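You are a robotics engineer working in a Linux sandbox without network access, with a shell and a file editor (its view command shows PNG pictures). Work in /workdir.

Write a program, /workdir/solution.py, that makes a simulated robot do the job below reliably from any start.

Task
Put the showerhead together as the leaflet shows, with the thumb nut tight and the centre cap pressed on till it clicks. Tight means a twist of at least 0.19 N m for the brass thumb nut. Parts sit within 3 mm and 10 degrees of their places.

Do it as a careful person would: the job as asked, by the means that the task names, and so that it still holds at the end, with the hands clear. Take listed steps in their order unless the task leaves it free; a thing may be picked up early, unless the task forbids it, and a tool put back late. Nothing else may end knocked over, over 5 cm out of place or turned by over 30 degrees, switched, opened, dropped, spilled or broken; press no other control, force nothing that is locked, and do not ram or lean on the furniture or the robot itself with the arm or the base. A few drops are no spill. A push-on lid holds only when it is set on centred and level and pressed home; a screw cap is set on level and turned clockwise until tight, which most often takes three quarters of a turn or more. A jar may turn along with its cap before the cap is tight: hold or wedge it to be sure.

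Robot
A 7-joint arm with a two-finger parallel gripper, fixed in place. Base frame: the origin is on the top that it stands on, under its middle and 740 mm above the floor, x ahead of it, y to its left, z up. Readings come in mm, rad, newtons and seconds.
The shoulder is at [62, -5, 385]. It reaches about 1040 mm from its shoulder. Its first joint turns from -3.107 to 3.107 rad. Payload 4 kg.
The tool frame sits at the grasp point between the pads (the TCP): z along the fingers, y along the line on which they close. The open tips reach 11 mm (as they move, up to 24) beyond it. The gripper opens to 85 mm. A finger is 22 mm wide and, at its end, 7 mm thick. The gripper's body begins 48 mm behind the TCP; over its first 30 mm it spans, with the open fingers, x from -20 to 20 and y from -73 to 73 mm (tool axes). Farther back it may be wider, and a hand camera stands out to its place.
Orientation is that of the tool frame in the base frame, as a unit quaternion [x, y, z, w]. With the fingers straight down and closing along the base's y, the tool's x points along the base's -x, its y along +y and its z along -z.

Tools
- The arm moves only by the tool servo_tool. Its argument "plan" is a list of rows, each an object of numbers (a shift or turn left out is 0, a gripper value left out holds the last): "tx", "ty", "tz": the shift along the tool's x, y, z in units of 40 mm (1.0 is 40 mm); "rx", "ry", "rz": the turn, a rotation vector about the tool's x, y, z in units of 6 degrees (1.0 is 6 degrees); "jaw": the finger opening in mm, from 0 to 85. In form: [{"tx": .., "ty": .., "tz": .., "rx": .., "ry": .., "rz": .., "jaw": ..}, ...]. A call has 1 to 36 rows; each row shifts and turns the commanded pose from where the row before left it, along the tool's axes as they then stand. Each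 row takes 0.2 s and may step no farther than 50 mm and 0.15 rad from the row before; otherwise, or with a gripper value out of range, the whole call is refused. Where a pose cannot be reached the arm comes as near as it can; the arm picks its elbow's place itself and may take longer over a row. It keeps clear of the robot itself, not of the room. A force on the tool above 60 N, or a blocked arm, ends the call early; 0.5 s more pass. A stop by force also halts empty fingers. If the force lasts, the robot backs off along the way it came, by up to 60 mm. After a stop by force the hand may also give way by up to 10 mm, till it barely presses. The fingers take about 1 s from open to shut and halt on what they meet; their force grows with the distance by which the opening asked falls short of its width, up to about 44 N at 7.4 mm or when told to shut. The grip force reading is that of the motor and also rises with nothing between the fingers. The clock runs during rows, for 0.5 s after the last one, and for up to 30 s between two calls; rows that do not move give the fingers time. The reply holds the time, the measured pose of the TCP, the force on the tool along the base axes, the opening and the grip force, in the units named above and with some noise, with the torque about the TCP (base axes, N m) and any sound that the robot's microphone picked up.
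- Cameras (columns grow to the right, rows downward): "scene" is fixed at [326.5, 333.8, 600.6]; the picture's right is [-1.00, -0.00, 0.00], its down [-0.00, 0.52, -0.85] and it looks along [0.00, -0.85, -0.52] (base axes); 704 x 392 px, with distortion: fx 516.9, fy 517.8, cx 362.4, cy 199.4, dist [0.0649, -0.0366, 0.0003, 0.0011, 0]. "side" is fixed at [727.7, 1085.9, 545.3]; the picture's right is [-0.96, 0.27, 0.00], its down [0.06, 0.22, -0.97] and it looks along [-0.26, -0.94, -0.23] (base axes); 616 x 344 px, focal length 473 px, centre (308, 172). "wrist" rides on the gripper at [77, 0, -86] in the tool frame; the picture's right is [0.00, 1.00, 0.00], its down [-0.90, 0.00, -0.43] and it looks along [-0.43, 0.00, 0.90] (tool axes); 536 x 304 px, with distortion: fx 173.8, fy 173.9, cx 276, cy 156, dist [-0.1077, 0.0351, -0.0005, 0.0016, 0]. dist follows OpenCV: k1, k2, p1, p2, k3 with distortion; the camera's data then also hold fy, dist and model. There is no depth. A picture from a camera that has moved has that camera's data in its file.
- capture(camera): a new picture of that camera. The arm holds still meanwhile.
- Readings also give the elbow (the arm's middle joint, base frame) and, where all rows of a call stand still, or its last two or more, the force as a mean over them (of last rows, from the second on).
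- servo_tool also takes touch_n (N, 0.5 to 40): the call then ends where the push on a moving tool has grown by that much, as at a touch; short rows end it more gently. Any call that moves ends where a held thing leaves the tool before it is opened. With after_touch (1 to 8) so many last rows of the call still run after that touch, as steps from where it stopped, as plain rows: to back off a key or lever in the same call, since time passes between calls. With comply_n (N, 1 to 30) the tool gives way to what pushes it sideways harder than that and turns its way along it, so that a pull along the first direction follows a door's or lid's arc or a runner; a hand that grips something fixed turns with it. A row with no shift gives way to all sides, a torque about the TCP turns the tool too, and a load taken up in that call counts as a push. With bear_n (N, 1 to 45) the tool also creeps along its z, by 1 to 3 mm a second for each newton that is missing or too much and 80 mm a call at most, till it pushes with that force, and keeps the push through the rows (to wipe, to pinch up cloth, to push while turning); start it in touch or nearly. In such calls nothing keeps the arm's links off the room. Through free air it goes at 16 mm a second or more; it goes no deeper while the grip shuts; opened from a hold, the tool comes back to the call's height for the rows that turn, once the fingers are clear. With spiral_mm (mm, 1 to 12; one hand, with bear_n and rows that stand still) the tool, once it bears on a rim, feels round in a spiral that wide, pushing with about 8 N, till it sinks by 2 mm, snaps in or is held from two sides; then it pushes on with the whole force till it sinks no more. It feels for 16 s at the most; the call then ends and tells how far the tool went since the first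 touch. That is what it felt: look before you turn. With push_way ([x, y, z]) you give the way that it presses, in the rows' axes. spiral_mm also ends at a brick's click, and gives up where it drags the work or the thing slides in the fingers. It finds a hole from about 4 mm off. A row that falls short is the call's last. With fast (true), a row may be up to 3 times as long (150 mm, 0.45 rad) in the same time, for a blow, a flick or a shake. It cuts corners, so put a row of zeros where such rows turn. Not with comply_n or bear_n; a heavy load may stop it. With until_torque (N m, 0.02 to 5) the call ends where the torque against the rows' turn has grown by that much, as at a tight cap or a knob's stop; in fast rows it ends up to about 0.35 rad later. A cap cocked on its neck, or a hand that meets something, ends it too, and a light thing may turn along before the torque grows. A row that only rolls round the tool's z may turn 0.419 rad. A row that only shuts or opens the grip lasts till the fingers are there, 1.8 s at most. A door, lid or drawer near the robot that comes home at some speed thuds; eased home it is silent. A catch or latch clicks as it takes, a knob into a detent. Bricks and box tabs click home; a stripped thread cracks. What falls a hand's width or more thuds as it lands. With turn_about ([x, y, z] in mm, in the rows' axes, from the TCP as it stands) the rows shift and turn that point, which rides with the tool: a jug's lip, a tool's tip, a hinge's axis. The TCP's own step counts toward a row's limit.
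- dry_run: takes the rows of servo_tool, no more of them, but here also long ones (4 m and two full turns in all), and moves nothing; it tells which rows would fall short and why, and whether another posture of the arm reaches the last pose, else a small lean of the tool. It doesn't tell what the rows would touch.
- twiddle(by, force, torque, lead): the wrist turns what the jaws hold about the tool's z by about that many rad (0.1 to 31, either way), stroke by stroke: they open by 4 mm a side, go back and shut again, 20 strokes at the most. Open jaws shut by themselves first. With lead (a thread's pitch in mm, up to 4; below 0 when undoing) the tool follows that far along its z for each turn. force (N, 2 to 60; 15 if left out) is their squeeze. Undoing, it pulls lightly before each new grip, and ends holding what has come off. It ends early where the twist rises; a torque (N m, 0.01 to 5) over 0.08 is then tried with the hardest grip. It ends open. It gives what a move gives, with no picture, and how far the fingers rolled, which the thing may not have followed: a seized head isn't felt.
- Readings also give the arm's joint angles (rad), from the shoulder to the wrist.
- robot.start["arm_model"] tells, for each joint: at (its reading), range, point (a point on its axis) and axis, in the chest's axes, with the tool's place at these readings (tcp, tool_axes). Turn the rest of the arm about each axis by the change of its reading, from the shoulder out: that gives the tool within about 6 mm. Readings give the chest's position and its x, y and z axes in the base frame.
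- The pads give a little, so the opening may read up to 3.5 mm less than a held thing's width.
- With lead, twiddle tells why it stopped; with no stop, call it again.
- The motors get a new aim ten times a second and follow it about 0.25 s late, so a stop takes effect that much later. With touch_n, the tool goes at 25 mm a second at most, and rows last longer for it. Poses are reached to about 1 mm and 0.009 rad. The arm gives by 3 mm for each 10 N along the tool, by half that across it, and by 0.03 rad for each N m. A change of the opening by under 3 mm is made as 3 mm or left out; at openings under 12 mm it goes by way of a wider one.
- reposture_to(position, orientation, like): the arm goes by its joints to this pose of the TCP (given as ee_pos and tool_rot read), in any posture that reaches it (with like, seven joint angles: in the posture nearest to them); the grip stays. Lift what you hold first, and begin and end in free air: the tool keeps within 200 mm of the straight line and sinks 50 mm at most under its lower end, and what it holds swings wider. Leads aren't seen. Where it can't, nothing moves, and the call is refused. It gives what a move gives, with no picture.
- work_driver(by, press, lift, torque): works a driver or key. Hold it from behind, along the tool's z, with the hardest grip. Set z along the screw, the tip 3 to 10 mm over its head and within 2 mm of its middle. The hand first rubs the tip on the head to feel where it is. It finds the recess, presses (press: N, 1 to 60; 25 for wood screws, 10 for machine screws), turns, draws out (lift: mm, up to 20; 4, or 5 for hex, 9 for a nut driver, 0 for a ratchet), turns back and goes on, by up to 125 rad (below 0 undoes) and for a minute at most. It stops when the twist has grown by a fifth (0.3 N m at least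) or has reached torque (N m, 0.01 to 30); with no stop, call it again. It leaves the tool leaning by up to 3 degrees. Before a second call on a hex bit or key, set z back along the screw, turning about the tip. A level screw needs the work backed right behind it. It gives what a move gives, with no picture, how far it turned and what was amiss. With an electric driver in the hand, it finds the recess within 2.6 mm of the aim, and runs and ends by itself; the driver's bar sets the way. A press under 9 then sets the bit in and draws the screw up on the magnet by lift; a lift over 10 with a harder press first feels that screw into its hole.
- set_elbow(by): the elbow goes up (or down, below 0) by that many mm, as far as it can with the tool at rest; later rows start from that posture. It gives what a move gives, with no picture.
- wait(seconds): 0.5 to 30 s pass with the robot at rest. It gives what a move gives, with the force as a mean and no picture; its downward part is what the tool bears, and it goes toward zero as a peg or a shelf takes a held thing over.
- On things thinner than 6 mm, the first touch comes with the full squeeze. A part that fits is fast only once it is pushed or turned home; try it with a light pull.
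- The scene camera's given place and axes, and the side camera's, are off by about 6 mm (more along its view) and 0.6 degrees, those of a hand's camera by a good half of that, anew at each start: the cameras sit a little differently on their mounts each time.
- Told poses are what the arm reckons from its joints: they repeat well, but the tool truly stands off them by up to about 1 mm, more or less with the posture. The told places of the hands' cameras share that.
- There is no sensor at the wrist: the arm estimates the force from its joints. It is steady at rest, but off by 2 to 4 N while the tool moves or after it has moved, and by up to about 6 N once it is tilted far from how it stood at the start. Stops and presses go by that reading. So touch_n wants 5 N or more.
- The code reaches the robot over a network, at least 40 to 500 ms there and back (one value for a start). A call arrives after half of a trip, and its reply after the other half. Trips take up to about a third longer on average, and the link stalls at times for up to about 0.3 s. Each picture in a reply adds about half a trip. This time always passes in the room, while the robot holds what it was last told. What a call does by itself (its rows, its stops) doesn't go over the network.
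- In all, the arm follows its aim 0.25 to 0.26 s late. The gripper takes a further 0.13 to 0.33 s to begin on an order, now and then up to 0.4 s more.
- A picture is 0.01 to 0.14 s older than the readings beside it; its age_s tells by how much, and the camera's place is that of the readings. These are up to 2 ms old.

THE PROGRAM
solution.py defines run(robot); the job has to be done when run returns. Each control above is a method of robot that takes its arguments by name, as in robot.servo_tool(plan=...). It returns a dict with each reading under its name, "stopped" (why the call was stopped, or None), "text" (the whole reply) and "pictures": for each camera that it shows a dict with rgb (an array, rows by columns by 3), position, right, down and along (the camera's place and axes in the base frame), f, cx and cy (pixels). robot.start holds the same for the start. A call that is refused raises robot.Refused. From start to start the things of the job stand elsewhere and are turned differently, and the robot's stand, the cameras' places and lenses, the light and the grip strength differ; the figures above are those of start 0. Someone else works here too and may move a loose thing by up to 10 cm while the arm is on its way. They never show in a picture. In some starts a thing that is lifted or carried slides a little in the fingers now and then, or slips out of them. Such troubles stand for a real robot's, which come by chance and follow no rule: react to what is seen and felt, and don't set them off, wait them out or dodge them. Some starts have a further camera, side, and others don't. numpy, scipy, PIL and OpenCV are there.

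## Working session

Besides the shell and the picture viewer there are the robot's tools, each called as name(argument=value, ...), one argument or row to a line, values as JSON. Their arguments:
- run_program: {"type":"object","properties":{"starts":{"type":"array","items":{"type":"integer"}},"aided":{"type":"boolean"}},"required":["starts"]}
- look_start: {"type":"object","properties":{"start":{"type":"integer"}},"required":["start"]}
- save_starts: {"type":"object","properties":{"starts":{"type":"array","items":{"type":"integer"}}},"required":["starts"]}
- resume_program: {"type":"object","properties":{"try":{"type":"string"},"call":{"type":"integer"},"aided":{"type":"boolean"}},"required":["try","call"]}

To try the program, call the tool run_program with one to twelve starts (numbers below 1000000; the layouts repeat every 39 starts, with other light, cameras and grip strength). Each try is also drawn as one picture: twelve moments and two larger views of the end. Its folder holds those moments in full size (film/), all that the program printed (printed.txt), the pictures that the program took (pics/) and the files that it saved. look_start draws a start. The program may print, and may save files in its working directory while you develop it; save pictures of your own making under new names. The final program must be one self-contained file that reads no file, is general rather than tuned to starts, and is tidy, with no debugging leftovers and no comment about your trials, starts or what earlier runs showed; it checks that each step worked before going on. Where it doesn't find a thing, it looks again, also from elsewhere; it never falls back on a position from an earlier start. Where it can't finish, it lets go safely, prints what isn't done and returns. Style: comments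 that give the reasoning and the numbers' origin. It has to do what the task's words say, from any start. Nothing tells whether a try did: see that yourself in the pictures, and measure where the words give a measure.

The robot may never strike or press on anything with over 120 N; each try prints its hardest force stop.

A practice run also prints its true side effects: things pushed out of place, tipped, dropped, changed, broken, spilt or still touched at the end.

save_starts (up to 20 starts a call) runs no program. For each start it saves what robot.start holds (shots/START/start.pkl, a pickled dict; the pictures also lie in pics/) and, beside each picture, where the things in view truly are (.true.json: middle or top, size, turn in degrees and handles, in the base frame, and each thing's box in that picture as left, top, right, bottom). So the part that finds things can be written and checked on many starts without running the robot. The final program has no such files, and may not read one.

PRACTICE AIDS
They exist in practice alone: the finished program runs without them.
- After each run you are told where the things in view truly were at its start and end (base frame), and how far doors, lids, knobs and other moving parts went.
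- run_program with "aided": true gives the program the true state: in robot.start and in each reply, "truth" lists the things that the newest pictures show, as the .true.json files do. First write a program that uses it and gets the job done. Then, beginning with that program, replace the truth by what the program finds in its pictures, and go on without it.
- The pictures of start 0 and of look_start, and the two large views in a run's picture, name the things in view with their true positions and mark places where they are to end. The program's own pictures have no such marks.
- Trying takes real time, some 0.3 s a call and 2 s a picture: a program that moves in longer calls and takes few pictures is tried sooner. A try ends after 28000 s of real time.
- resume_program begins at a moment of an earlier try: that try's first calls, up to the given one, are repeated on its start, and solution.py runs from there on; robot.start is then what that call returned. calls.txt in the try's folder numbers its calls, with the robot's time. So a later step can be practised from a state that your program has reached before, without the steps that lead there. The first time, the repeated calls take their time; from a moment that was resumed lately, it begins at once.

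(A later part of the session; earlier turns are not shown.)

run_program(
  starts=[37,13,21,30],
  aided=true,
)

```text
start 37: the program crashed; ended at 476 s after 287 calls; force stops 0; side effects: none; picture: runs/032_start37/film.png
truly, at the start (base frame, mm): green flow limiter middle [265.0, -293.0, 10.0], turned -121.0 degrees; black seal middle [440.0, -82.0, 20.0], turned 11.0 degrees; orange rotor middle [785.0, -182.0, 5.0], turned -16.0 degrees; white spray chamber middle [497.0, -281.0, 11.0], turned -167.0 degrees; blue nozzle mat middle [363.0, -96.0, 25.0], turned 31.0 degrees; chrome face plate middle [286.0, -111.0, 22.0], turned -4.0 degrees; brass thumb nut middle [707.0, -94.0, 5.0], turned -180.0 degrees; white centre cap middle [723.0, 28.0, 7.0], turned 66.0 degrees; oak peg board middle [363.0, -96.0, 13.0], turned 11.0 degrees; leaflet middle [383.0, 145.0, 133.0], turned -16.0 degrees
truly, at the end (base frame, mm): black seal middle [550.0, -151.0, 39.0], turned 56.0 degrees; orange rotor middle [550.0, -151.0, 55.0], turned -16.0 degrees; white spray chamber middle [549.0, -150.0, 53.0], turned -135.0 degrees; blue nozzle mat middle [550.0, -150.0, 68.0], turned 55.0 degrees; chrome face plate middle [550.0, -150.0, 70.0], turned 54.0 degrees; brass thumb nut middle [550.0, -150.0, 81.0], turned 70.0 degrees; white centre cap middle [723.0, 28.0, 7.0], turned 66.0 degrees; oak peg board middle [363.0, -96.0, 13.0], turned 11.0 degrees; leaflet middle [383.0, 145.0, 133.0], turned -16.0 degrees
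Traceback (most recent call last):
  File "solution.py", line 1381, in run
    spy = Spy(robot); _run(spy)
                      ~~~~^^^^^
  File "solution.py", line 1304, in run
    job.fit(todo[0])
    ~~~~~~~^^^^^^^^^
  File "solution.py", line 1342, in g
    r = f(*a, **k)
  File "solution.py", line 1286, in fit
    tight = part is not NUT or self.screw_down(excess > HOME)
                               ~~~~~~~~~~~~~~~^^^^^^^^^^^^^^^
  File "solution.py", line 1342, in g
    r = f(*a, **k)
  File "solution.py", line 1254, in screw_down
    for number in range(-undo_first, 20):
                        ^^^^^^^^^^^
TypeError: The numpy boolean negative, the `-` operator, is not supported, use the `~` operator or the logical_not function instead.

start 13: the program ran to its end; ended at 633 s after 341 calls; force stops 0; side effects: none; picture: runs/032_start13/film.png
truly, at the start (base frame, mm): green flow limiter middle [737.0, 129.0, 10.0], turned -39.0 degrees; black seal middle [383.0, 323.0, 20.0], turned -14.0 degrees; orange rotor middle [457.0, 229.0, 5.0], turned -60.0 degrees; white spray chamber middle [823.0, 408.0, 11.0], turned -22.0 degrees; blue nozzle mat middle [307.0, 342.0, 25.0], turned 6.0 degrees; chrome face plate middle [231.0, 361.0, 22.0], turned -29.0 degrees; brass thumb nut middle [566.0, 393.0, 5.0], turned -119.0 degrees; white centre cap middle [666.0, 168.0, 7.0], turned 131.0 degrees
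truly, at the end (base frame, mm): green flow limiter middle [560.0, 263.0, 41.0], turned 9.0 degrees; black seal middle [550.0, 250.0, 39.0], turned 15.0 degrees; white spray chamber middle [550.0, 250.0, 53.0], turned -28.0 degrees; blue nozzle mat middle [550.0, 250.0, 68.0], turned -37.0 degrees; chrome face plate middle [550.0, 250.0, 70.0], turned -38.0 degrees; brass thumb nut middle [550.0, 250.0, 77.0], turned -73.0 degrees; white centre cap middle [550.0, 250.0, 90.0], turned 140.0 degrees; oak peg board middle [307.0, 342.0, 13.0], turned -14.0 degrees; leaflet middle [486.0, 557.0, 133.0], turned -3.0 degrees
The showerhead is put together.

start 21: the program ran to its end; ended at 516 s after 278 calls; force stops 0; side effects: none; picture: runs/032_start21/film.png
truly, at the start (base frame, mm): green flow limiter middle [553.0, 26.0, 10.0], turned 73.0 degrees; black seal middle [571.0, -82.0, 20.0], turned -170.0 degrees; orange rotor middle [504.0, -256.0, 5.0], turned 64.0 degrees; white spray chamber middle [223.0, -127.0, 11.0], turned -177.0 degrees; blue nozzle mat middle [647.0, -69.0, 25.0], turned -150.0 degrees; chrome face plate middle [724.0, -55.0, 22.0], turned 175.0 degrees; brass thumb nut middle [205.0, -230.0, 5.0], turned 116.0 degrees; white centre cap middle [369.0, -18.0, 7.0], turned 160.0 degrees; leaflet middle [506.0, -432.0, 133.0], turned -175.0 degrees
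truly, at the end (base frame, mm): green flow limiter middle [441.0, -113.0, 41.0], turned -53.0 degrees; black seal middle [450.0, -99.0, 39.0], turned -76.0 degrees; orange rotor middle [451.0, -100.0, 55.0], turned 34.0 degrees; white spray chamber middle [450.0, -100.0, 53.0], turned -153.0 degrees; blue nozzle mat middle [450.0, -100.0, 68.0], turned -128.0 degrees; chrome face plate middle [450.0, -100.0, 70.0], turned 141.0 degrees; brass thumb nut middle [450.0, -100.0, 77.0], turned 136.0 degrees; white centre cap middle [450.0, -100.0, 90.0], turned 140.0 degrees; oak peg board middle [647.0, -69.0, 13.0], turned -170.0 degrees; leaflet middle [506.0, -432.0, 133.0], turned -175.0 degrees
The showerhead is put together.

start 30: the program ran to its end; ended at 305 s after 208 calls; force stops 0; side effects: none; picture: runs/032_start30/film.png
truly, at the start (base frame, mm): green flow limiter middle [276.0, 625.0, 10.0], turned -56.0 degrees; black seal middle [85.0, 414.0, 20.0], turned 52.0 degrees; orange rotor middle [306.0, 393.0, 5.0], turned 94.0 degrees; white spray chamber middle [371.0, 472.0, 11.0], turned -42.0 degrees; blue nozzle mat middle [36.0, 353.0, 25.0], turned 72.0 degrees; chrome face plate middle [-12.0, 292.0, 22.0], turned 37.0 degrees; brass thumb nut middle [408.0, 720.0, 5.0], turned 132.0 degrees; white centre cap middle [284.0, 760.0, 7.0], turned 120.0 degrees
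truly, at the end (base frame, mm): black seal middle [212.0, 495.0, 39.0], turned 66.0 degrees; white spray chamber middle [212.0, 495.0, 53.0], turned -26.0 degrees; blue nozzle mat middle [212.0, 495.0, 68.0], turned 10.0 degrees; chrome face plate middle [253.0, 511.0, 26.0], turned 60.0 degrees; brass thumb nut middle [408.0, 720.0, 5.0], turned 132.0 degrees; white centre cap middle [284.0, 760.0, 7.0], turned 120.0 degrees
Stopped: it found no way there; nothing moved. Not fitted: face plate, thumb nut, centre cap.
```

```bash
cd /workdir; python3 dev/s.py 032; cat dev/f.sh; sh dev/f.sh 032_start37 "> screw_down" 75 210
```

```text
== 032_start13 The showerhead is put together.
   #1 t13 repos0 [509.21 -42.57 359.69] F [1.6 0.6 0.5] Tz -0.11 w 85.2 g 0.0 J3 -0.01 J7 -0.01 e776
   limi: G 15.1 40.7 41.7 32.6 top-0.5 | seal: G 30.3 37.2 top-0.3 | roto: G !rotor is not between fingers! G 15.0 50.2 top-0.6 | cham: G32 14.9 43.0 top-0.2 | mat: G 34.5 69.1 69.8 69.4 69.6 69.2 69.6 68.7 69.4 67.9 69.6 68.5 68.8 68.3 68.6 63.5 top-0.3 | plat: G 35.4 67.8 top-0.5 | nut: G 14.2 79.0 screwT top-0.6 | cap: G 16.5 <snap> 83.1 80.2 top-0.8
== 032_start21 The showerhead is put together.
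   limi: G 14.8 33.1 top-0.6 | seal: G 30.4 37.3 top+0.0 | roto: G 14.3 49.6 top-0.9 | cham: G-16 15.2 42.8 top-0.5 | mat: G 35.0 65.0 top-0.4 | plat: G 34.8 69.2 top-0.5 | nut: G-4 14.8 79.2 screwT top-0.8 | cap: G 14.0 84.0 <snap> 82.6 top-0.5
== 032_start30 Stopped: it found no way there; nothing moved. Not fitted: face plate, thumb nut, centre cap.
   limi: G 15.3 32.3 top-0.9 | seal: G 31.3 37.1 top-0.6 | roto: G 15.4 49.9 top-1.0 | cham: G 14.8 42.7 top-0.6 | mat: G 34.4 69.5 69.5 69.6 69.6 69.6 69.7 63.8 top-0.7 | plat: G 35.4 LEFT#171 !face plate slipped out! top-4.8 c c c c !etch Refused('it found no way there; nothing moved! ! fit Refused('it found no way there; nothing moved!
== 032_start37       ^^^^^^^^^^^
TypeError: The numpy boolean negative, the `-` operator, is not supported, use the `~` operator or the logical_not function instead.
   limi: G 15.3 32.8 top-0.8 | seal: G 31.0 38.2 top-0.4 | roto: G8 15.6 50.1 top-0.8 | cham: G !spray chamber is no longer where it was! G 14.8 43.0 top-0.4 | mat: G 34.6 63.8 top-0.3 | plat: G-4 35.2 LEFT#157 ! tool)! G LEFT#169 35.5 !face plate sits askew in fingers! G 14.3 !face plate sits askew in fingers! -8.1 G 14.8 67.9 top-0.8 | nut: G 15.5 LEFT#226 ! tool)! G 15.4 79.5 screwT top+3.7 top+3.9 ! `~` operator or logical_not function instead.! ! `~` operator or logical_not function instead.! CRASH
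# usage: f.sh run from-pattern nlines
grep -v "< spot \[\]" /workdir/runs/$1/log.txt | sed -n "/$2/,\$p" | head -${3:-60} | sed -E 's/ +/ /g; s/\[ /[/g' | cut -c1-${4:-200}
 > screw_down False 
 #248 t380 servo14 [549. -150.78 129.63] F [0.5 0.3 1.5] Tz 0.3 w 38.4 g 0.2 J3 -0.82 J7 1.14 e619 
 #249 t381 servo1 [549.7 -151.18 100.33] F [0.9 1.2 1.4] Tz 0.19 w 38.4 g 0.2 J3 -0.78 J7 1.11 e603 
 #250 t383 servo3 [548.9 -150.78 99.83] F [1.4 0.1 1. ] Tz 0.2 w 25.7 g 28.7 J3 -0.78 J7 1.11 e603 
 #251 t384 servo1 [548.9 -150.78 99.83] F [0.5 0.1 3.4] Tz 0.21 w 25.7 g 28.8 J3 -0.78 J7 1.11 e603 
 #252 t393 servo36 [549.2 -150.28 98.33] F [-1.5 3. 1.7] Tz 0.25 w 25.1 g 28.9 J3 0.10 J7 -1.69 e657 {'until_torque': 0.25} 
 #253 t394 servo3 [549.6 -150.78 98.83] F [0.6 0.8 0.6] Tz 0.11 w 38.1 g 0.0 J3 0.10 J7 -1.69 e657 
 #254 t398 servo9 [549.1 -150.68 98.93] F [1.2 0.9 0.1] Tz 0.27 w 38.1 g 0.0 J3 -0.97 J7 1.01 e569 
 #255 t399 servo1 [549.2 -150.88 100.33] F [0.2 0.6 0.6] Tz 0.22 w 38.1 g 0.1 J3 -0.97 J7 1.01 e570 
 #256 t400 servo3 [549. -150.88 100.23] F [-0.3 0.4 0.6] Tz 0.23 w 25.1 g 28.7 J3 -0.97 J7 1.01 e570 
 #257 t401 servo1 [549. -150.88 100.23] F [-0.6 0.4 2.9] Tz 0.22 w 25.1 g 28.8 J3 -0.97 J7 1.01 e570 
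 #258 t409 servo36 [549.3 -150.08 99.23] F [1.9 1.7 0.3] Tz 0.2 w 25.1 g 29.2 J3 -0.17 J7 -1.96 e655 {'until_torque': 0.25} 
 #259 t411 servo3 [548.8 -150.68 98.93] F [1.2 0.4 0.8] Tz 0.14 w 38.4 g 0.0 J3 -0.17 J7 -1.96 e655 
 #260 t415 servo9 [549. -150.38 98.93] F [2.2 0.8 1.1] Tz 0.27 w 38.4 g 0.1 J3 -1.07 J7 0.96 e546 
 #261 t415 servo1 [549. -151.08 99.73] F [2.6 0.6 0.1] Tz 0.1 w 38.4 g 0.1 J3 -1.07 J7 0.96 e546 
 #262 t417 servo3 [549.1 -150.98 99.83] F [2.8 0.4 0.2] Tz 0.12 w 25.7 g 28.5 J3 -1.07 J7 0.96 e546 
 #263 t418 servo1 [549.1 -150.98 99.83] F [1.8 0.6 2.5] Tz 0.12 w 25.7 g 28.7 J3 -1.07 J7 0.96 e547 
 #264 t427 servo36 [549.1 -150.18 98.83] F [3.3 2.8 0.5] Tz 0.19 w 25.1 g 28.9 J3 -0.34 J7 -2.14 e647 {'until_torque': 0.25} 
 #265 t429 servo3 [548.9 -150.68 98.73] F [1.6 1.3 0.2] Tz 0.06 w 38.4 g 0.0 J3 -0.34 J7 -2.14 e647 
 #266 t433 servo9 [549.2 -150.78 99.13] F [1.2 -1.1 -0.4] Tz 0.03 w 38.4 g 0.0 J3 -1.18 J7 0.92 e519 
 #267 t434 servo1 [548.9 -150.48 99.83] F [0.9 0.4 -0.4] Tz -0.03 w 38.4 g 0.0 J3 -1.18 J7 0.92 e520 
 #268 t435 servo3 [549.1 -150.58 99.93] F [2.1 -0.1 0.3] Tz -0.01 w 25.7 g 29.3 J3 -1.18 J7 0.92 e520 
 #269 t436 servo1 [549.1 -150.58 99.93] F [1.1 0.1 2.7] Tz 0.0 w 25.7 g 28.6 J3 -1.18 J7 0.92 e520 
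 #270 t444 servo36 [549. -150.18 99.53] F [2.2 -0.3 1.1] Tz 0.11 w 25.7 g 29.0 J3 -0.89 J7 -0.93 e584 {'until_torque': 0.25} ['stopped in row 21: the torque grew by the amount asked; c=m'] 
 #271 t446 servo3 [549. -150.18 99.43] F [2. -0.5 0.5] Tz 0.13 w 37.5 g 0.2 J3 -0.89 J7 -0.93 e584 
 #272 t448 servo5 [548.5 -150.18 99.43] F [2. -0.7 2.1] Tz 0.07 w 37.5 g 0.1 J3 -1.19 J7 0.91 e517 
 #273 t449 servo1 [549.3 -150.88 99.63] F [0.9 0.5 0.7] Tz 0.03 w 37.5 g 0.0 J3 -1.19 J7 0.91 e517 
 #274 t451 servo3 [549.2 -150.88 99.63] F [0.9 1. 1.6] Tz 0.05 w 26.0 g 28.7 J3 -1.20 J7 0.92 e515 
 #275 t451 servo1 [549.2 -150.88 99.63] F [0.6 1.1 3.5] Tz 0.04 w 26.0 g 28.7 J3 -1.19 J7 0.92 e515 
 #276 t460 servo36 [548.8 -150.18 99.13] F [0.7 1.9 1.8] Tz 0.36 w 26.0 g 28.7 J3 -0.86 J7 -1.26 e589 {'until_torque': 0.25} ['stopped in row 25: the torque grew by the amount asked; c=m'] 
 #277 t462 servo3 [548.8 -150.18 99.03] F [1.6 1. 1.6] Tz 0.36 w 38.1 g 0.0 J3 -0.86 J7 -1.26 e589 
 #278 t463 servo2 [549. -150.08 130.23] F [0.3 1.2 0.4] Tz 0.01 w 38.1 g 0.1 J3 -0.89 J7 -1.23 e608 
 < screw_down True
 > feel_top thumb nut 10.00 
 #279 t466 servo11 [548.6 -151.08 129.93] F [1.8 -0.7 1.5] Tz 0.25 w 12.7 g 0.0 J3 -0.60 J7 -2.39 e646 
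 #280 t468 servo9 [549. -151.48 110.13] F [1.5 1.3 1.9] Tz 0.2 w 13.3 g 0.6 J3 -0.57 J7 -2.39 e636 {'touch_n': 10.0} ["stopped in row 8: touch; the commanded pose now lies on the row's line, as far along as the
 #281 t469 servo1 [548.8 -151.38 135.13] F [1.9 0.5 0.7] Tz 0.23 w 12.7 g 0.1 J3 -0.59 J7 -2.37 e651 
 < feel_top 3.74
 > feel_top thumb nut 18.00 
 #282 t470 servo1 [549.4 -150.08 129.63] F [1.4 0.6 2. ] Tz 0.41 w 12.7 g 0.1 J3 -0.58 J7 -2.37 e648 
 #283 t472 servo9 [549.4 -150.98 110.33] F [0.8 1. 2.7] Tz 0.27 w 13.3 g 0.5 J3 -0.56 J7 -2.39 e637 {'touch_n': 18.0} ["stopped in row 9: touch; the commanded pose now lies on the row's line, as far along as th
 #284 t473 servo1 [549.1 -150.98 134.83] F [2.2 0.7 -0.7] Tz 0.05 w 12.7 g 0.1 J3 -0.58 J7 -2.36 e651 
 < feel_top 3.94
 > put_down 
 #285 t474 servo1 [549.4 -150.98 149.83] F [1.8 1.2 -0.9] Tz 0.23 w 12.7 g 0.1 J3 -0.59 J7 -2.35 e659 
 > screw_down True 
 #286 t475 servo1 [549.6 -150.78 129.73] F [1.2 -0.7 0.9] Tz 0.07 w 38.1 g 0.1 J3 -0.61 J7 -2.31 e645 
 #287 t476 servo1 [550. -151.18 100.53] F [1.1 -0.1 0.5] Tz 0.15 w 38.1 g 0.1 J3 -0.56 J7 -2.32 e630 
 ! screw_down TypeError('The numpy boolean negative, the `-` operator, is not supported, use the `~` operator or the logical_not function instead.')
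! fit TypeError('The numpy boolean negative, the `-` operator, is not supported, use the `~` operator or the logical_not function instead.')
Traceback (most recent call last):
 File "solution.py", line 1381, in run
 spy = Spy(robot); _run(spy)
 ~~~~^^^^^
 File "solution.py", line 1304, in run
 job.fit(todo[0])
 ~~~~~~~^^^^^^^^^
 File "solution.py", line 1342, in g
 r = f(*a, **k)
 File "solution.py", line 1286, in fit
 tight = part is not NUT or self.screw_down(excess > HOME)
 ~~~~~~~~~~~~~~~^^^^^^^^^^^^^^^
 File "solution.py", line 1342, in g
 r = f(*a, **k)
 File "solution.py", line 1254, in screw_down
 for number in range(-undo_first, 20):
 ^^^^^^^^^^^
TypeError: The numpy boolean negative, the `-` operator, is not supported, use the `~` operator or the logical_not function instead.
```

```bash
cd /workdir; for r in 032_start13 032_start21; do sh dev/f.sh $r "> screw_down" 200 170 | sed '/< screw_down/q' | grep -A1 "until_torque" | grep -v "^--" | sed -E 's/F \[[^]]*\]//' | tail -32; done
```

```text
 #243 t386 servo36 [550.59 249.91 99.04]  Tz -0.05 w 26.0 g 20.7 J3 0.13 J7 -1.68 e639 {'until_torque': 0.25} 
 #244 t388 servo3 [551.19 250.71 98.94]  Tz -0.02 w 38.0 g 0.1 J3 0.13 J7 -1.68 e638 
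 #249 t403 servo36 [550.49 250.41 99.44]  Tz -0.11 w 26.0 g 20.7 J3 -0.38 J7 -2.12 e627 {'until_torque': 0.25} 
 #250 t405 servo3 [550.49 250.41 99.34]  Tz -0.12 w 38.0 g 0.1 J3 -0.38 J7 -2.12 e627 
 #255 t424 servo36 [550.59 250.71 99.04]  Tz 0.01 w 25.6 g 20.9 J3 -0.52 J7 -2.23 e614 {'until_torque': 0.25} 
 #256 t426 servo3 [550.59 250.61 99.14]  Tz -0.02 w 38.0 g 0.1 J3 -0.52 J7 -2.23 e616 
 #261 t442 servo36 [550.69 249.61 98.74]  Tz -0.05 w 25.2 g 20.7 J3 -0.55 J7 -2.26 e613 {'until_torque': 0.25} 
 #262 t444 servo3 [550.49 251.21 98.64]  Tz -0.06 w 38.4 g 0.1 J3 -0.55 J7 -2.26 e612 
 #267 t461 servo36 [550.39 250.01 99.44]  Tz -0.01 w 25.2 g 21.1 J3 -0.60 J7 -2.29 e608 {'until_torque': 0.25} 
 #268 t463 servo3 [550.29 250.51 99.24]  Tz -0.11 w 38.4 g 0.0 J3 -0.60 J7 -2.30 e608 
 #273 t481 servo36 [550.59 249.81 99.44]  Tz -0.01 w 25.2 g 20.9 J3 -0.63 J7 -2.31 e604 {'until_torque': 0.25} 
 #274 t483 servo3 [550.69 251.01 99.24]  Tz 0.04 w 38.4 g 0.0 J3 -0.63 J7 -2.31 e603 
 #279 t499 servo36 [550.59 250.31 98.54]  Tz -0.03 w 25.6 g 21.3 J3 -0.67 J7 -2.34 e599 {'until_torque': 0.25} 
 #280 t500 servo3 [550.59 250.31 98.54]  Tz -0.01 w 37.6 g 0.0 J3 -0.67 J7 -2.34 e599 
 #285 t522 servo36 [550.59 249.91 99.54]  Tz -0.13 w 26.0 g 20.8 J3 -0.72 J7 -2.37 e594 {'until_torque': 0.25} 
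 #286 t523 servo3 [550.69 250.61 99.24]  Tz 0.07 w 38.0 g 0.0 J3 -0.71 J7 -2.37 e594 
 #291 t541 servo36 [550.39 249.91 99.44]  Tz -0.01 w 26.0 g 20.2 J3 -0.75 J7 -2.40 e589 {'until_torque': 0.25} 
 #292 t543 servo3 [550.19 250.81 99.04]  Tz 0.01 w 38.0 g 0.1 J3 -0.75 J7 -2.40 e589 
 #297 t559 servo36 [550.49 250.01 99.24]  Tz -0.04 w 26.0 g 21.0 J3 -0.78 J7 -2.41 e585 {'until_torque': 0.25} 
 #298 t561 servo3 [550.79 250.91 99.14]  Tz -0.01 w 38.0 g 0.1 J3 -0.78 J7 -2.41 e584 
 #303 t576 servo36 [550.39 250.31 99.64]  Tz -0.18 w 25.2 g 20.7 J3 -1.07 J7 -1.03 e533 {'until_torque': 0.25} ['stopped in row 22: the torque grew by the
 #304 t578 servo3 [550.49 250.31 99.64]  Tz -0.06 w 38.4 g 0.1 J3 -1.07 J7 -1.02 e533 
 #309 t586 servo36 [551.19 249.71 99.54]  Tz -0.13 w 25.6 g 20.5 J3 -1.28 J7 0.75 e481 {'until_torque': 0.25} ['stopped in row 3: the torque grew by the am
 #310 t588 servo3 [551.19 249.71 99.44]  Tz -0.09 w 38.4 g 0.1 J3 -1.28 J7 0.75 e482 
 #180 t292 servo36 [449.57 -99.82 99.45]  Tz 0.07 w 25.2 g 41.2 J3 -0.08 J7 -1.93 e698 {'until_torque': 0.25} 
 #181 t293 servo3 [450.27 -99.22 98.65]  Tz 0.13 w 38.1 g 0.0 J3 -0.08 J7 -1.94 e697 
 #186 t307 servo36 [450.07 -98.72 99.25]  Tz 0.01 w 25.2 g 41.2 J3 -0.56 J7 -2.56 e673 {'until_torque': 0.25} 
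 #187 t309 servo3 [449.87 -99.52 99.15]  Tz 0.05 w 38.1 g 0.0 J3 -0.56 J7 -2.56 e673 
 #192 t325 servo36 [449.97 -98.82 99.85]  Tz -0.02 w 25.5 g 40.7 J3 -0.59 J7 -2.59 e671 {'until_torque': 0.25} 
 #193 t326 servo3 [449.87 -98.82 99.75]  Tz -0.03 w 38.4 g 0.1 J3 -0.59 J7 -2.59 e671 
 #198 t342 servo36 [449.87 -99.12 100.15]  Tz -0.05 w 25.5 g 41.5 J3 -0.63 J7 -2.62 e666 {'until_torque': 0.25} 
 #199 t344 servo3 [449.97 -99.32 99.25]  Tz 0.02 w 38.4 g 0.2 J3 -0.62 J7 -2.62 e666 
 #204 t359 servo36 [449.77 -99.12 99.45]  Tz 0.01 w 26.0 g 40.0 J3 -0.66 J7 -2.65 e662 {'until_torque': 0.25} 
 #205 t360 servo3 [449.77 -99.12 99.45]  Tz 0.04 w 37.5 g 0.0 J3 -0.66 J7 -2.65 e662 
 #210 t377 servo36 [449.57 -99.62 99.45]  Tz -0.01 w 26.0 g 40.5 J3 -0.70 J7 -2.69 e657 {'until_torque': 0.25} 
 #211 t379 servo3 [450.27 -98.72 99.65]  Tz -0.02 w 37.5 g 0.0 J3 -0.70 J7 -2.69 e657 
 #216 t394 servo36 [449.77 -99.42 99.55]  Tz 0.05 w 26.0 g 41.3 J3 -0.75 J7 -2.72 e650 {'until_torque': 0.25} 
 #217 t396 servo3 [449.67 -99.42 98.75]  Tz -0.03 w 37.5 g 0.1 J3 -0.75 J7 -2.72 e650 
 #222 t411 servo36 [449.87 -99.12 99.45]  Tz -0.09 w 25.5 g 41.3 J3 -0.78 J7 -2.74 e646 {'until_torque': 0.25} 
 #223 t413 servo3 [449.87 -99.12 99.35]  Tz -0.08 w 38.4 g 0.0 J3 -0.78 J7 -2.74 e646 
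 #228 t424 servo36 [449.57 -99.42 100.45]  Tz 0.0 w 25.2 g 40.6 J3 -1.19 J7 -0.34 e553 {'until_torque': 0.25} ['stopped in row 11: the torque grew by the 
 #229 t426 servo3 [449.57 -99.42 100.35]  Tz 0.01 w 38.4 g 0.2 J3 -1.19 J7 -0.34 e553 
 #234 t441 servo36 [450.07 -98.72 99.75]  Tz 0.01 w 25.2 g 40.9 J3 -0.87 J7 -2.80 e631 {'until_torque': 0.25} 
 #235 t443 servo3 [449.27 -99.42 98.65]  Tz 0.07 w 38.4 g 0.1 J3 -0.87 J7 -2.81 e630 
 #240 t461 servo36 [449.97 -98.82 100.05]  Tz -0.03 w 25.2 g 41.4 J3 -0.91 J7 -2.82 e624 {'until_torque': 0.25} 
 #241 t463 servo3 [449.27 -99.62 98.85]  Tz -0.08 w 38.4 g 0.1 J3 -0.90 J7 -2.83 e623 
 #246 t474 servo36 [449.27 -99.32 99.85]  Tz 0.07 w 25.5 g 40.8 J3 -1.24 J7 -0.47 e535 {'until_torque': 0.25} ['stopped in row 12: the torque grew by the
 #247 t476 servo3 [449.27 -99.32 99.75]  Tz -0.01 w 38.4 g 0.2 J3 -1.24 J7 -0.47 e535 
```

```bash
cd /workdir; grep -h -i "twidd" runs/02[0-6]*/log.txt | sed -E 's/F \[[^]]*\]//; s/ +/ /g' | cut -c1-420 | head -40; grep -n "def screw_down" -A32 src_c4/p6_job.py
```

```text
287:    def screw_down(self):
288-        """Run the nut down its thread in strokes, with a light grip, and tighten it with the hardest. The torque that
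289-        the arm reads wanders by 0.2 N m in a quick stroke, so the nut counts as tight only after slow strokes."""
290-        arm, stroke = self.arm, rad(220)
291-        pose = tips_at(at_height(self.origin, NUT.seat + NUT.depth + 1.5), azimuth(self.origin) + stroke / 2, 0.0, 26.0)
292-        arm.travel(pose, OVER_POST, jaw=38)
293-        stops = 0
294-        for _ in range(22):
295-            arm.set_jaw(0 if stops else 21)
296-            if abs(arm.opening - 2 * NUT.radius) > 3:
297-                arm.set_jaw(38)
298-                break
299-            arm.go(raised(arm.aim, -1.0))
300-            free = arm.roll(stroke, step=0.1 if stops else 0.4, until_torque=0.3 if stops else 0.2)
301-            stops = 0 if free else stops + 1
302-            arm.set_jaw(38)
303-            if stops == 3:
304-                break
305-            if free:
306-                arm.roll(-stroke)
307-            arm.move(pose)
308-        arm.rise(OVER_POST)
309-        return stops == 3
310-
311-    def fit(self, part):
312-        """Put one part in its place, and make sure that it is there."""
313-        arm, tried, excess = self.arm, [], -math.inf
314-        for _ in range(8):
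315-            try:
316-                if excess < -HOME:
317-                    self.fetch(part, tried)
318-                    self.bring()
319-                    self.lower()
```

```bash
cd /workdir; for r in 024_start13 025_start9; do echo == $r; sed -E 's/F \[[^]]*\]//; s/ +/ /g' runs/$r/log.txt | cut -c1-260 | head -70; done
```

```text
== 024_start13
== 025_start9sed: can't read runs/024_start13/log.txt: No such file or directory
sed: can't read runs/025_start9/log.txt: No such file or directory
```

```bash
cd /workdir; grep -l -i "twiddle" runs/*/calls.txt; ls runs/024_start13 runs/025_start9 dev; for r in 024_start13 025_start9; do echo == $r;  cut -c1-240 runs/$r/printed.txt | head -60; done
```

```text
runs/014_start4/calls.txt
runs/015_start4/calls.txt
runs/016_start4/calls.txt
runs/017_start4/calls.txt
runs/018_start4/calls.txt
runs/025_start9/calls.txt
dev:
a.png
b.png
b.sh
ba.py
base.py
bodies.pkl
c.png
col.py
dbg.py
e1.py
e2.py
e3.py
e4.py
e5.py
e6.py
e7.py
f.sh
l.sh
lay.py
leaf.png
lib.py
m.py
m0.png
m12.png
m18.png
m6.png
mA.png
mounts.pkl
o.png
s.py
sh.py
t1.py
t10.py
t11.py
t12.py
t13.py
t14.py
t15.py
t2.py
t20.py
t21.py
t22.py
t23.py
t24.py
t25.py
t26.py
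t27.py
t3.py
t30.py
t31.py
t32.py
t33.py
t34.py
t35.py
t36.py
t4.py
t5.py
t6.py
t7.py
t8.py
t9.py
trace.py
vis.py
x.py
x_tip.py

runs/024_start13:
calls.txt
film
film.png
pics
printed.txt
solution.py

runs/025_start9:
calls.txt
film
film.png
pics
printed.txt
solution.py
== 024_start13
start [550.8 250.4  89.5] [0.8, 0.6, 1.7] [-0.07, 0.35, -0.06] 20.7 stopped in row 11: the force on the tool changed by as much as was asked; the commanded pose now lies on the row's line, as far along as the tool got
down0 [550.8 250.3  89.3] [-0.1, -0.1, 5.1] [-0.08, 0.37, -0.03] 21.1 None
down1 [550.6 250.2  89.1] [-1.5, -0.7, 8.6] [-0.11, 0.42, -0.03] 20.2 None
down2 [550.2 250.4  84. ] [0.1, -1.1, 2.6] [-0.05, 0.23, -0.13] 21.1 None
down3 [550.2 250.4  83.9] [-0.7, -1.1, 5.5] [-0.05, 0.2, -0.12] 21.2 None
down4 [550.2 250.4  83.9] [-3.0, -2.9, 9.9] [-0.06, 0.23, -0.14] 20.8 None
[('white spray chamber', [550.0, 249.0, 53.0], -27.0, 0, [43.0, 64.0]), ('blue nozzle mat', [550.0, 250.0, 69.0], -37.0, 1, [64.0, 73.0])]
up [551.1 250.8  98.3] [0.6, 0.5, -0.2] [-0.05, 0.08, -0.15] 20.6 None
down0 [550.9 250.7  95.7] [1.9, 1.0, 0.5] [-0.07, 0.12, -0.12] 20.5 None
down1 [551.1 250.9  93.7] [2.1, 1.4, 0.6] [-0.04, 0.18, 0.02] 20.7 None
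down2 [550.9 250.6  91.4] [2.2, 1.8, 1.1] [-0.17, 0.12, -0.09] 21.0 None
down3 [550.8 250.5  89.7] [1.7, 1.2, 2.3] [-0.21, 0.11, -0.06] 21.0 None
down4 [550.7 250.2  89.3] [0.7, 0.5, 4.9] [-0.22, 0.15, -0.06] 21.1 None
down5 [550.4 250.   89.1] [-0.7, 0.0, 8.5] [-0.23, 0.18, -0.04] 21.1 None
down6 [550.6 250.4  84. ] [0.5, -0.8, 2.2] [-0.07, 0.27, 0.0] 21.0 None
down7 [550.5 250.4  83.9] [-0.6, -1.3, 5.2] [-0.09, 0.3, 0.0] 20.7 None
down8 [550.5 250.4  83.8] [-0.9, -1.0, 8.2] [-0.08, 0.33, -0.01] 20.8 None
== 025_start9
start [ 283.6 -353.9  100.9] Tz 0.0 w 25.7 g 19.9 J7 0.95 
air 0.05 [ 283.4 -354.7  100.5] Tz -0.09 w 37.6 g 0.0 J7 -0.30 
  back [ 282.5 -354.8  100.5] Tz -0.07 w 37.6 g 0.1 J7 0.95 
air 0.08 [ 282.7 -354.9  100. ] Tz -0.06 w 37.6 g 0.0 J7 -0.30 
  back [ 283.5 -353.8  100.7] Tz -0.09 w 37.6 g 0.0 J7 0.95 
air 0.12 [ 283.5 -354.   100.9] Tz -0.17 w 37.6 g 0.0 J7 -0.31 
  back [ 284.1 -353.5  100.3] Tz -0.05 w 37.6 g 0.0 J7 0.95 
air 0.16 [ 283.8 -353.8  100.3] Tz -0.07 w 37.6 g 0.0 J7 -0.31 
  back [ 283.3 -354.5  100.8] Tz -0.08 w 37.6 g 0.1 J7 0.94 
twiddle [ 283.2 -353.6   96.5] Tz -0.18 w 38.4 g 0.0 J7 -1.31 
['time: 440.0', 'mean force: [1.14, 0.49, -0.52]', 'fingers rolled: 15.813', 'strokes: 7']
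[([283.0, -353.0, 81.0], 20.0)]
twiddle [ 282.5 -354.6   96.9] Tz -0.08 w 38.4 g 0.0 J7 -3.08 
['time: 502.4', 'mean force: [2.27, 1.08, -0.67]', 'fingers rolled: 5.934', 'strokes: 7']
[([283.0, -353.0, 80.0], -17.0)]
twiddle [ 282.5 -354.6   96.9] Tz -0.09 w 25.2 g 20.9 J7 -3.08 the arm has no room for the strokes
['time: 537.2', 'fingers rolled: 0.035', 'strokes: 5', 'stopped: the arm has no room for the strokes']
[([283.0, -353.0, 80.0], -17.0)]
shut [ 282.9 -353.6  101.2] Tz -0.08 w 25.2 g 20.8 J7 2.18 
step [ 283.  -353.7  101.8] Tz -0.07 w 25.2 g 20.7 J7 2.11 
step [ 283.2 -353.7  102.3] Tz -0.05 w 25.2 g 20.5 J7 2.03 
step [ 283.2 -353.4  102.3] Tz -0.05 w 25.2 g 20.9 J7 1.95 
step [ 283.4 -353.4  102.6] Tz -0.04 w 25.2 g 20.6 J7 1.87 
step [ 283.5 -353.3  102.8] Tz 0.03 w 25.2 g 20.6 J7 1.80 
step [ 283.6 -353.7  103. ] Tz -0.07 w 25.2 g 20.5 J7 1.72 
step [ 283.7 -353.7  103.1] Tz -0.03 w 25.2 g 20.8 J7 1.64 
step [ 283.7 -353.8  103.2] Tz -0.05 w 25.2 g 21.1 J7 1.57 
open [ 283.6 -353.8  103.1] Tz -0.09 w 38.4 g 0.0 J7 1.57 
[([283.0, -353.0, 81.0], -104.0)]
slip [ 283.3 -353.6  100.4] Tz -0.06 w 25.2 g 20.8 J7 0.74 
open [ 283.2 -353.7  101.3] Tz -0.09 w 38.4 g 0.1 J7 0.74 
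[([283.0, -353.0, 80.0], 172.0)]
slip [ 283.2 -353.4  101.3] Tz -0.12 w 25.2 g 20.7 J7 0.74 
open [ 283.2 -354.1  101.5] Tz -0.13 w 38.4 g 0.2 J7 0.74 
[([283.0, -353.0, 80.0], 86.0)]
```

```bash
cd /workdir; for r in 023_start9 023_start13 023_start25 023_start37; do echo == $r; sh dev/f.sh $r "> screw_down" 200 190 | sed '/< screw_down/q' | grep "until_torque" | sed -E 's/F \[[^]]*\]//; s/\[[-0-9. ]*\]//; s/the torque.*//' | tail -13; done
```

```text
== 023_start9
 #313 t498 servo10   Tz -0.06 w 25.2 g 20.0 J3 -0.74 J7 0.95 e646 {'until_torque': 0.2} ['stopped in row 2: 
 #318 t504 servo36   Tz -0.03 w 25.7 g 20.9 J3 -0.73 J7 0.92 e648 {'until_torque': 0.3} ['stopped in row 3: 
 #323 t520 servo36   Tz 0.06 w 26.0 g 20.7 J3 0.11 J7 -1.46 e693 {'until_torque': 0.3} 
 #324 t521 servo3   Tz 0.15 w 25.2 g 21.1 J3 0.16 J7 -1.68 e692 {'until_torque': 0.3} 
 #330 t531 servo10   Tz -0.08 w 25.2 g 19.3 J3 -0.88 J7 0.78 e623 {'until_torque': 0.2} ['stopped in row 2: 
 #335 t547 servo36   Tz 0.07 w 26.0 g 21.2 J3 -0.10 J7 -1.76 e692 {'until_torque': 0.3} 
 #336 t548 servo3   Tz 0.13 w 25.2 g 20.9 J3 -0.02 J7 -1.94 e693 {'until_torque': 0.3} 
 #342 t558 servo10   Tz -0.19 w 26.0 g 20.2 J3 -0.98 J7 0.56 e602 {'until_torque': 0.2} ['stopped in row 2: 
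 #347 t564 servo36   Tz -0.09 w 25.2 g 20.5 J3 -1.01 J7 0.73 e596 {'until_torque': 0.3} ['stopped in row 4: 
 #352 t580 servo36   Tz 0.04 w 26.0 g 21.1 J3 -0.27 J7 -2.01 e688 {'until_torque': 0.3} 
 #353 t581 servo3   Tz 0.03 w 25.2 g 20.6 J3 -0.21 J7 -2.22 e689 {'until_torque': 0.3} 
 #359 t592 servo10   Tz -0.02 w 25.7 g 20.7 J3 -0.38 J7 0.09 e682 {'until_torque': 0.2} ['stopped in row 5: 
 #364 t603 servo36   Tz -0.09 w 25.7 g 20.9 J3 -0.52 J7 0.48 e671 {'until_torque': 0.3} ['stopped in row 10: 
== 023_start13
 #253 t386 servo10   Tz -0.03 w 26.0 g 20.1 J3 0.83 J7 -1.28 e585 {'until_torque': 0.2} 
 #259 t400 servo10   Tz 0.03 w 25.6 g 20.1 J3 0.86 J7 -1.26 e582 {'until_torque': 0.2} 
 #265 t414 servo10   Tz 0.02 w 25.2 g 19.4 J3 0.91 J7 -1.24 e573 {'until_torque': 0.2} 
 #271 t429 servo10   Tz 0.01 w 26.0 g 19.7 J3 0.88 J7 -1.26 e578 {'until_torque': 0.2} 
 #277 t444 servo10   Tz -0.13 w 26.0 g 19.6 J3 0.85 J7 -1.28 e582 {'until_torque': 0.2} 
 #283 t459 servo10   Tz 0.05 w 25.2 g 20.5 J3 0.88 J7 -1.25 e578 {'until_torque': 0.2} 
 #289 t472 servo10   Tz -0.05 w 25.6 g 20.2 J3 0.15 J7 -0.07 e638 {'until_torque': 0.2} ['stopped in row 7: 
 #294 t487 servo36   Tz 0.08 w 26.0 g 20.9 J3 -0.10 J7 0.68 e638 {'until_torque': 0.3} ['stopped in row 13: 
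 #299 t502 servo36   Tz 0.1 w 26.0 g 20.6 J3 0.49 J7 -1.21 e623 {'until_torque': 0.3} 
 #300 t504 servo3   Tz 0.01 w 25.2 g 21.4 J3 0.56 J7 -1.45 e617 {'until_torque': 0.3} 
 #306 t515 servo10   Tz -0.1 w 25.2 g 19.8 J3 -0.34 J7 0.89 e627 {'until_torque': 0.2} ['stopped in row 3: 
 #311 t524 servo36   Tz -0.09 w 25.2 g 21.4 J3 -0.45 J7 1.28 e621 {'until_torque': 0.3} ['stopped in row 4: 
 #316 t531 servo36   Tz -0.09 w 25.2 g 20.6 J3 -0.46 J7 1.29 e621 {'until_torque': 0.3} ['stopped in row 4: 
== 023_start25
 #245 t374 servo10   Tz 0.12 w 26.0 g 17.3 J3 0.23 J7 -0.18 e652 {'until_torque': 0.2} ['stopped in row 7: 
 #250 t392 servo36   Tz 0.01 w 25.2 g 26.0 J3 0.56 J7 -1.11 e633 {'until_torque': 0.3} 
 #251 t393 servo3   Tz -0.03 w 25.2 g 26.0 J3 0.63 J7 -1.35 e627 {'until_torque': 0.3} 
 #257 t404 servo10   Tz -0.02 w 26.0 g 17.2 J3 -0.30 J7 1.15 e647 {'until_torque': 0.2} ['stopped in row 2: 
 #262 t419 servo36   Tz 0.24 w 25.6 g 25.9 J3 0.50 J7 -1.17 e638 {'until_torque': 0.3} 
 #263 t421 servo3   Tz 0.17 w 25.6 g 26.2 J3 0.57 J7 -1.40 e632 {'until_torque': 0.3} 
 #269 t433 servo10   Tz 0.12 w 26.0 g 17.7 J3 0.77 J7 -1.26 e610 {'until_torque': 0.2} 
 #275 t446 servo10   Tz 0.16 w 25.2 g 17.7 J3 0.85 J7 -1.21 e599 {'until_torque': 0.2} 
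 #281 t459 servo10   Tz -0.05 w 25.6 g 17.0 J3 0.82 J7 -1.22 e602 {'until_torque': 0.2} 
 #287 t471 servo10   Tz 0.03 w 25.2 g 15.8 J3 0.90 J7 -1.18 e590 {'until_torque': 0.2} 
 #293 t481 servo10   Tz -0.01 w 25.2 g 16.3 J3 -0.30 J7 1.31 e646 {'until_torque': 0.2} ['stopped in row 2: 
 #298 t489 servo36   Tz -0.08 w 26.0 g 26.0 J3 -0.30 J7 1.32 e647 {'until_torque': 0.3} ['stopped in row 4: 
 #303 t496 servo36   Tz -0.03 w 25.2 g 25.7 J3 -0.35 J7 1.48 e644 {'until_torque': 0.3} ['stopped in row 3: 
== 023_start37
 #255 t383 servo10   Tz 0.23 w 25.1 g 18.7 J3 0.81 J7 -1.23 e607 {'until_torque': 0.2} ['stops so far: 1']
 #261 t396 servo10   Tz 0.07 w 25.7 g 17.1 J3 0.86 J7 -1.19 e599 {'until_torque': 0.2} ['stops so far: 1']
 #267 t409 servo10   Tz 0.25 w 26.0 g 16.8 J3 0.83 J7 -1.20 e604 {'until_torque': 0.2} ['stops so far: 1']
 #273 t421 servo10   Tz 0.14 w 25.1 g 18.6 J3 0.84 J7 -1.22 e602 {'until_torque': 0.2} ['stops so far: 1']
 #279 t434 servo10   Tz 0.11 w 25.1 g 15.8 J3 0.83 J7 -1.21 e603 {'until_torque': 0.2} ['stops so far: 1']
 #285 t446 servo10   Tz 0.16 w 25.7 g 16.6 J3 0.11 J7 -0.06 e658 {'until_torque': 0.2} ['stops so far: 1', 'stopped in row 6: 
 #290 t462 servo36   Tz 0.12 w 25.7 g 28.8 J3 0.48 J7 -1.16 e643 {'until_torque': 0.3} ['stops so far: 1']
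 #291 t464 servo3   Tz 0.11 w 25.7 g 28.1 J3 0.55 J7 -1.40 e637 {'until_torque': 0.3} ['stops so far: 1']
 #297 t476 servo10   Tz 0.22 w 26.0 g 17.2 J3 0.74 J7 -1.27 e616 {'until_torque': 0.2} ['stops so far: 1']
 #303 t487 servo10   Tz 0.15 w 25.1 g 19.0 J3 -0.22 J7 0.90 e653 {'until_torque': 0.2} ['stops so far: 1', 'stopped in row 3: 
 #308 t496 servo36   Tz 0.04 w 25.1 g 28.6 J3 -0.34 J7 1.24 e647 {'until_torque': 0.3} ['stops so far: 1', 'stopped in row 5: 
 #313 t513 servo36   Tz 0.13 w 25.7 g 28.7 J3 0.48 J7 -1.16 e642 {'until_torque': 0.3} ['stops so far: 1']
 #314 t514 servo3   Tz 0.06 w 25.1 g 28.7 J3 0.51 J7 -1.27 e640 {'until_torque': 0.3} ['stops so far: 1', 'stopped in row 3: 
```

```bash
cd /workdir; sh dev/f.sh 032_start30 "> fit face" 130 200 | grep -v "< spot" | sed -E 's/F \[[^]]*\] Tz [-0-9.]*//' | cut -c1-190
```

```text
> fit face plate 
 > put_down 
 #150 t223 servo1 [210.99 495.87 149.92]  w 17.6 g 0.1 J3 -0.35 J7 0.18 e674 
 > fetch face plate [] 
 > locate face plate 
 #151 t228 servo6 [209.89 495.77 310.22]  w 17.6 g 0.2 J3 -0.43 J7 0.27 e730 
 #152 t230 servo8 [-28.91 314.27 309.92]  w 85.2 g 0.2 J3 -0.62 J7 -0.17 e797 
 #153 shot22 wrist truth [-12. 292. 20.] yaw 37.0 tilt 0
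 > close_in face plate [-15.5 290.5 22.8] 
 #154 t232 servo5 [1.59 225.47 155.22]  w 85.2 g 0.1 J3 -0.43 J7 -0.46 e756 ["out of reach, approached as far as the arm can: row 5 (row 5: the arm would meet the robot's body
 #155 t233 servo2 [1.69 225.77 155.72]  w 85.2 g 0.0 J3 -0.42 J7 -0.46 e757 
 #156 t234 servo1 [1.69 225.77 155.72]  w 85.2 g 0.1 J3 -0.42 J7 -0.46 e757 ["out of reach, approached as far as the arm can: row 1 (row 1: the arm would meet the robot's body;
 #157 t235 servo2 [1.69 225.77 155.72]  w 85.2 g 0.0 J3 -0.42 J7 -0.46 e757 
 #158 t236 servo1 [1.69 225.77 155.72]  w 85.2 g 0.1 J3 -0.42 J7 -0.46 e757 ["out of reach, approached as far as the arm can: row 1 (row 1: the arm would meet the robot's body;
 #159 t237 servo2 [1.69 225.77 155.72]  w 85.2 g 0.0 J3 -0.42 J7 -0.46 e757 
 #160 t239 servo5 [-28.91 315.07 309.42]  w 85.2 g 0.2 J3 -0.65 J7 -0.17 e796 
 #161 shot23 wrist truth [-12. 292. 20.] yaw 37.0 tilt 0
 < close_in [view,1.00,[-14. 290.5 22.8]]
 < fit_part Fit([-9.56 289.26 0. ],0.51,0.29)
 < fit_part Fit([-13.12 293.16 20. ],0.51,0.13)
 < locate [[-13.12 293.16 22. ],[0. 0. 1.],[view,view]]
 < choose_grip P([-13.12 293.16 38.34],140,0)
 #162 t241 servo5 [-12.89 292.77 149.64]  w 71.2 g 0.1 J3 -0.50 J7 -0.04 e745 
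 #163 t242 servo2 [-12.49 292.87 83.34]  w 71.2 g 0.1 J3 -0.16 J7 -0.23 e704 
 #164 shot24 wrist truth [-12. 292. 20.] yaw 37.0 tilt 0
 < fit_part Fit([-13.3 292.34 20. ],0.81,0.21)
 < quarter_heading [0.65,0.67]
 > grip face plate [-13.12 293.16 20. ] P([-13.12 293.16 38.34],140,0) 0.65 
 #165 t243 servo2 [-12.98 294.17 68.94]  w 71.2 g 0.1 J3 -0.08 J7 -0.25 e692 
 #166 t245 servo7 [-13.48 293.67 37.94]  w 71.2 g 0.1 J3 0.08 J7 -0.25 e662 {'touch_n': 8.0} 
 #167 t247 servo3 [-13.48 293.57 38.14]  w 57.1 g 21.8 J3 0.08 J7 -0.25 e662 
 #168 t248 servo3 [-13.98 293.77 53.54]  w 57.1 g 21.4 J3 0.01 J7 -0.25 e678 {'touch_n': 25.0} foot 35.4
 > bring 
 < placing_yaw 8.25
 #169 t250 servo3 [-13.38 293.57 116.74]  w 57.1 g 21.4 J3 -0.37 J7 -0.18 e725 
 #170 t252 servo11 [210.22 496.67 116.54]  w 46.4 g 0.0 J3 -0.50 J7 0.26 e644 
 > lower 
 < placing_yaw 8.25
 > feel_down [211.11 495.81 68. ] 8.25 
 #171 t253 servo1 [210.02 496.67 116.64]  w 43.2 g 1.5 J3 -0.50 J7 0.26 e644 ['stopped in row 1: the held thing left the tool; c=m'] 
 ! feel_down Miss('the face plate slipped out')
 ! lower Miss('the face plate slipped out')
 > put_down 
 #172 t254 servo2 [210.32 496.57 150.04]  w 0.0 g 16.2 J3 -0.53 J7 0.28 e661 
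 > feel_top face plate 10.00 
 #173 t256 servo2 [210.62 495.57 130.04]  w 18.0 g 0.0 J3 -0.45 J7 0.09 e656 
 #174 t259 servo12 [211.22 495.37 91.44]  w 18.0 g 0.0 J3 -0.42 J7 0.07 e634 {'touch_n': 10.0} ["stopped in row 12: touch; the commanded pose now lies on the row's line, as far 
 #175 t260 servo2 [211.22 496.17 135.54]  w 18.0 g 0.0 J3 -0.46 J7 0.10 e659 
 < feel_top -4.84
 > put_down 
 #176 t260 servo1 [211.02 496.27 149.74]  w 18.0 g 0.3 J3 -0.47 J7 0.10 e666 
 > fetch face plate [2.44] 
 > locate face plate 
 #177 t262 servo6 [211.02 496.07 310.64]  w 18.0 g 0.0 J3 -0.56 J7 0.21 e724 
 #178 t264 servo4 [218.72 524.47 309.34]  w 85.2 g 0.1 J3 -0.43 J7 -0.19 e713 
 #179 shot25 wrist truth [253. 511. -11.] yaw 60.0 tilt 64
 #180 t270 servo9 [-49.59 311.07 309.76]  w 85.2 g 0.2 J3 -0.75 J7 -0.22 e794 
 #181 shot26 wrist truth [253. 511. -11.] yaw 60.0 tilt 64
 #182 t273 servo13 [256.12 700.88 308.67]  w 85.2 g 0.1 J3 -0.39 J7 -0.14 e637 
 #183 shot27 wrist truth [253. 511. -11.] yaw 60.0 tilt 64
 > close_in face plate [282.5 762. 2.8] 
 #184 t275 servo4 [261.93 693.97 150.18]  w 85.2 g 0.0 J3 -0.34 J7 -0.10 e521 
 #185 shot28 wrist truth [253. 511. -11.] yaw 60.0 tilt 64
 < close_in [view,0.42,[284. 760.5 2.8]]
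 < fit_part Fit([285.69 759.92 -0. ],0.27,0.47)
 < fit_part Fit([282.75 760.29 20. ],0.23,0.44)
 #186 shot29 scene truth [253. 511. -11.] yaw 60.0 tilt 64
 #187 shot30 side truth [253. 511. -11.] yaw 60.0 tilt 64
 #188 t281 servo6 [261.53 691.67 309.58]  w 85.2 g 0.2 J3 0.17 J7 0.01 e524 
 #189 t284 servo11 [24.03 483.37 310.08]  w 85.2 g 0.1 J3 0.04 J7 0.07 e757 ["out of reach, approached as far as the arm can: row 9 (row 9: the arm would meet the robot's body;
 #190 t285 servo2 [24.73 484.27 310.58]  w 85.2 g 0.0 J3 0.04 J7 0.08 e757 
 #191 t287 servo3 [-38.77 427.17 309.38]  w 85.2 g 0.0 J3 -0.46 J7 -0.21 e767 
 #192 shot31 wrist truth [253. 511. -11.] yaw 60.0 tilt 64
 #193 t289 servo3 [57.11 385.56 310.18]  w 85.2 g 0.1 J3 -0.40 J7 -0.15 e785 
 #194 shot32 wrist truth [253. 511. -11.] yaw 60.0 tilt 64
 #195 t295 servo10 [-242.7 131.56 309.19]  w 85.2 g 0.1 J3 -1.79 J7 -1.09 e638 
 #196 shot33 wrist truth [253. 511. -11.] yaw 60.0 tilt 64
 #197 shot34 scene truth [253. 511. -11.] yaw 60.0 tilt 64
 #198 shot35 side truth [253. 511. -11.] yaw 60.0 tilt 64
 #199 t297 servo2 [-241.98 131.95 360.19]  w 85.2 g 0.0 J3 -1.89 J7 -1.05 e649 
 ! locate Refused('it found no way there; nothing moved')
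 ! fetch Refused('it found no way there; nothing moved')
! fit Refused('it found no way there; nothing moved')
> put_down 
#200 t299 servo15 [-135.68 204.35 307.89]  w 85.2 g 0.0 J3 -1.96 J7 -1.23 e611 ["out of reach, approached as far as the arm can: row 4 (row 4: the arm would meet the robot's bod
#201 t300 servo2 [-135.68 204.35 307.89]  w 85.2 g 0.1 J3 -1.96 J7 -1.22 e612 
#202 t301 servo11 [-135.68 204.35 307.89]  w 85.2 g 0.0 J3 -1.96 J7 -1.22 e612 ["out of reach, approached as far as the arm can: row 1 (row 1: the arm would meet the robot's b
#203 t302 servo2 [-135.68 204.35 307.89]  w 85.2 g 0.0 J3 -1.96 J7 -1.22 e612 
#204 t303 servo11 [-135.68 204.35 307.89]  w 85.2 g 0.0 J3 -1.96 J7 -1.22 e612 ["out of reach, approached as far as the arm can: row 1 (row 1: the arm would meet the robot's b
#205 t304 servo2 [-135.68 204.35 307.89]  w 85.2 g 0.1 J3 -1.96 J7 -1.22 e612 
#206 t305 servo4 [-241.58 131.25 360.79]  w 85.2 g 0.1 J3 -1.91 J7 -1.07 e643 
#207 shot36 wrist truth [253. 511. -11.] yaw 60.0 tilt 64
END [211.11 495.81 0. ] 1.7438743967346626 [0.89 -3.63 3.61 0. 0. 0.01] [-1.17 0.35 -0.41]
```

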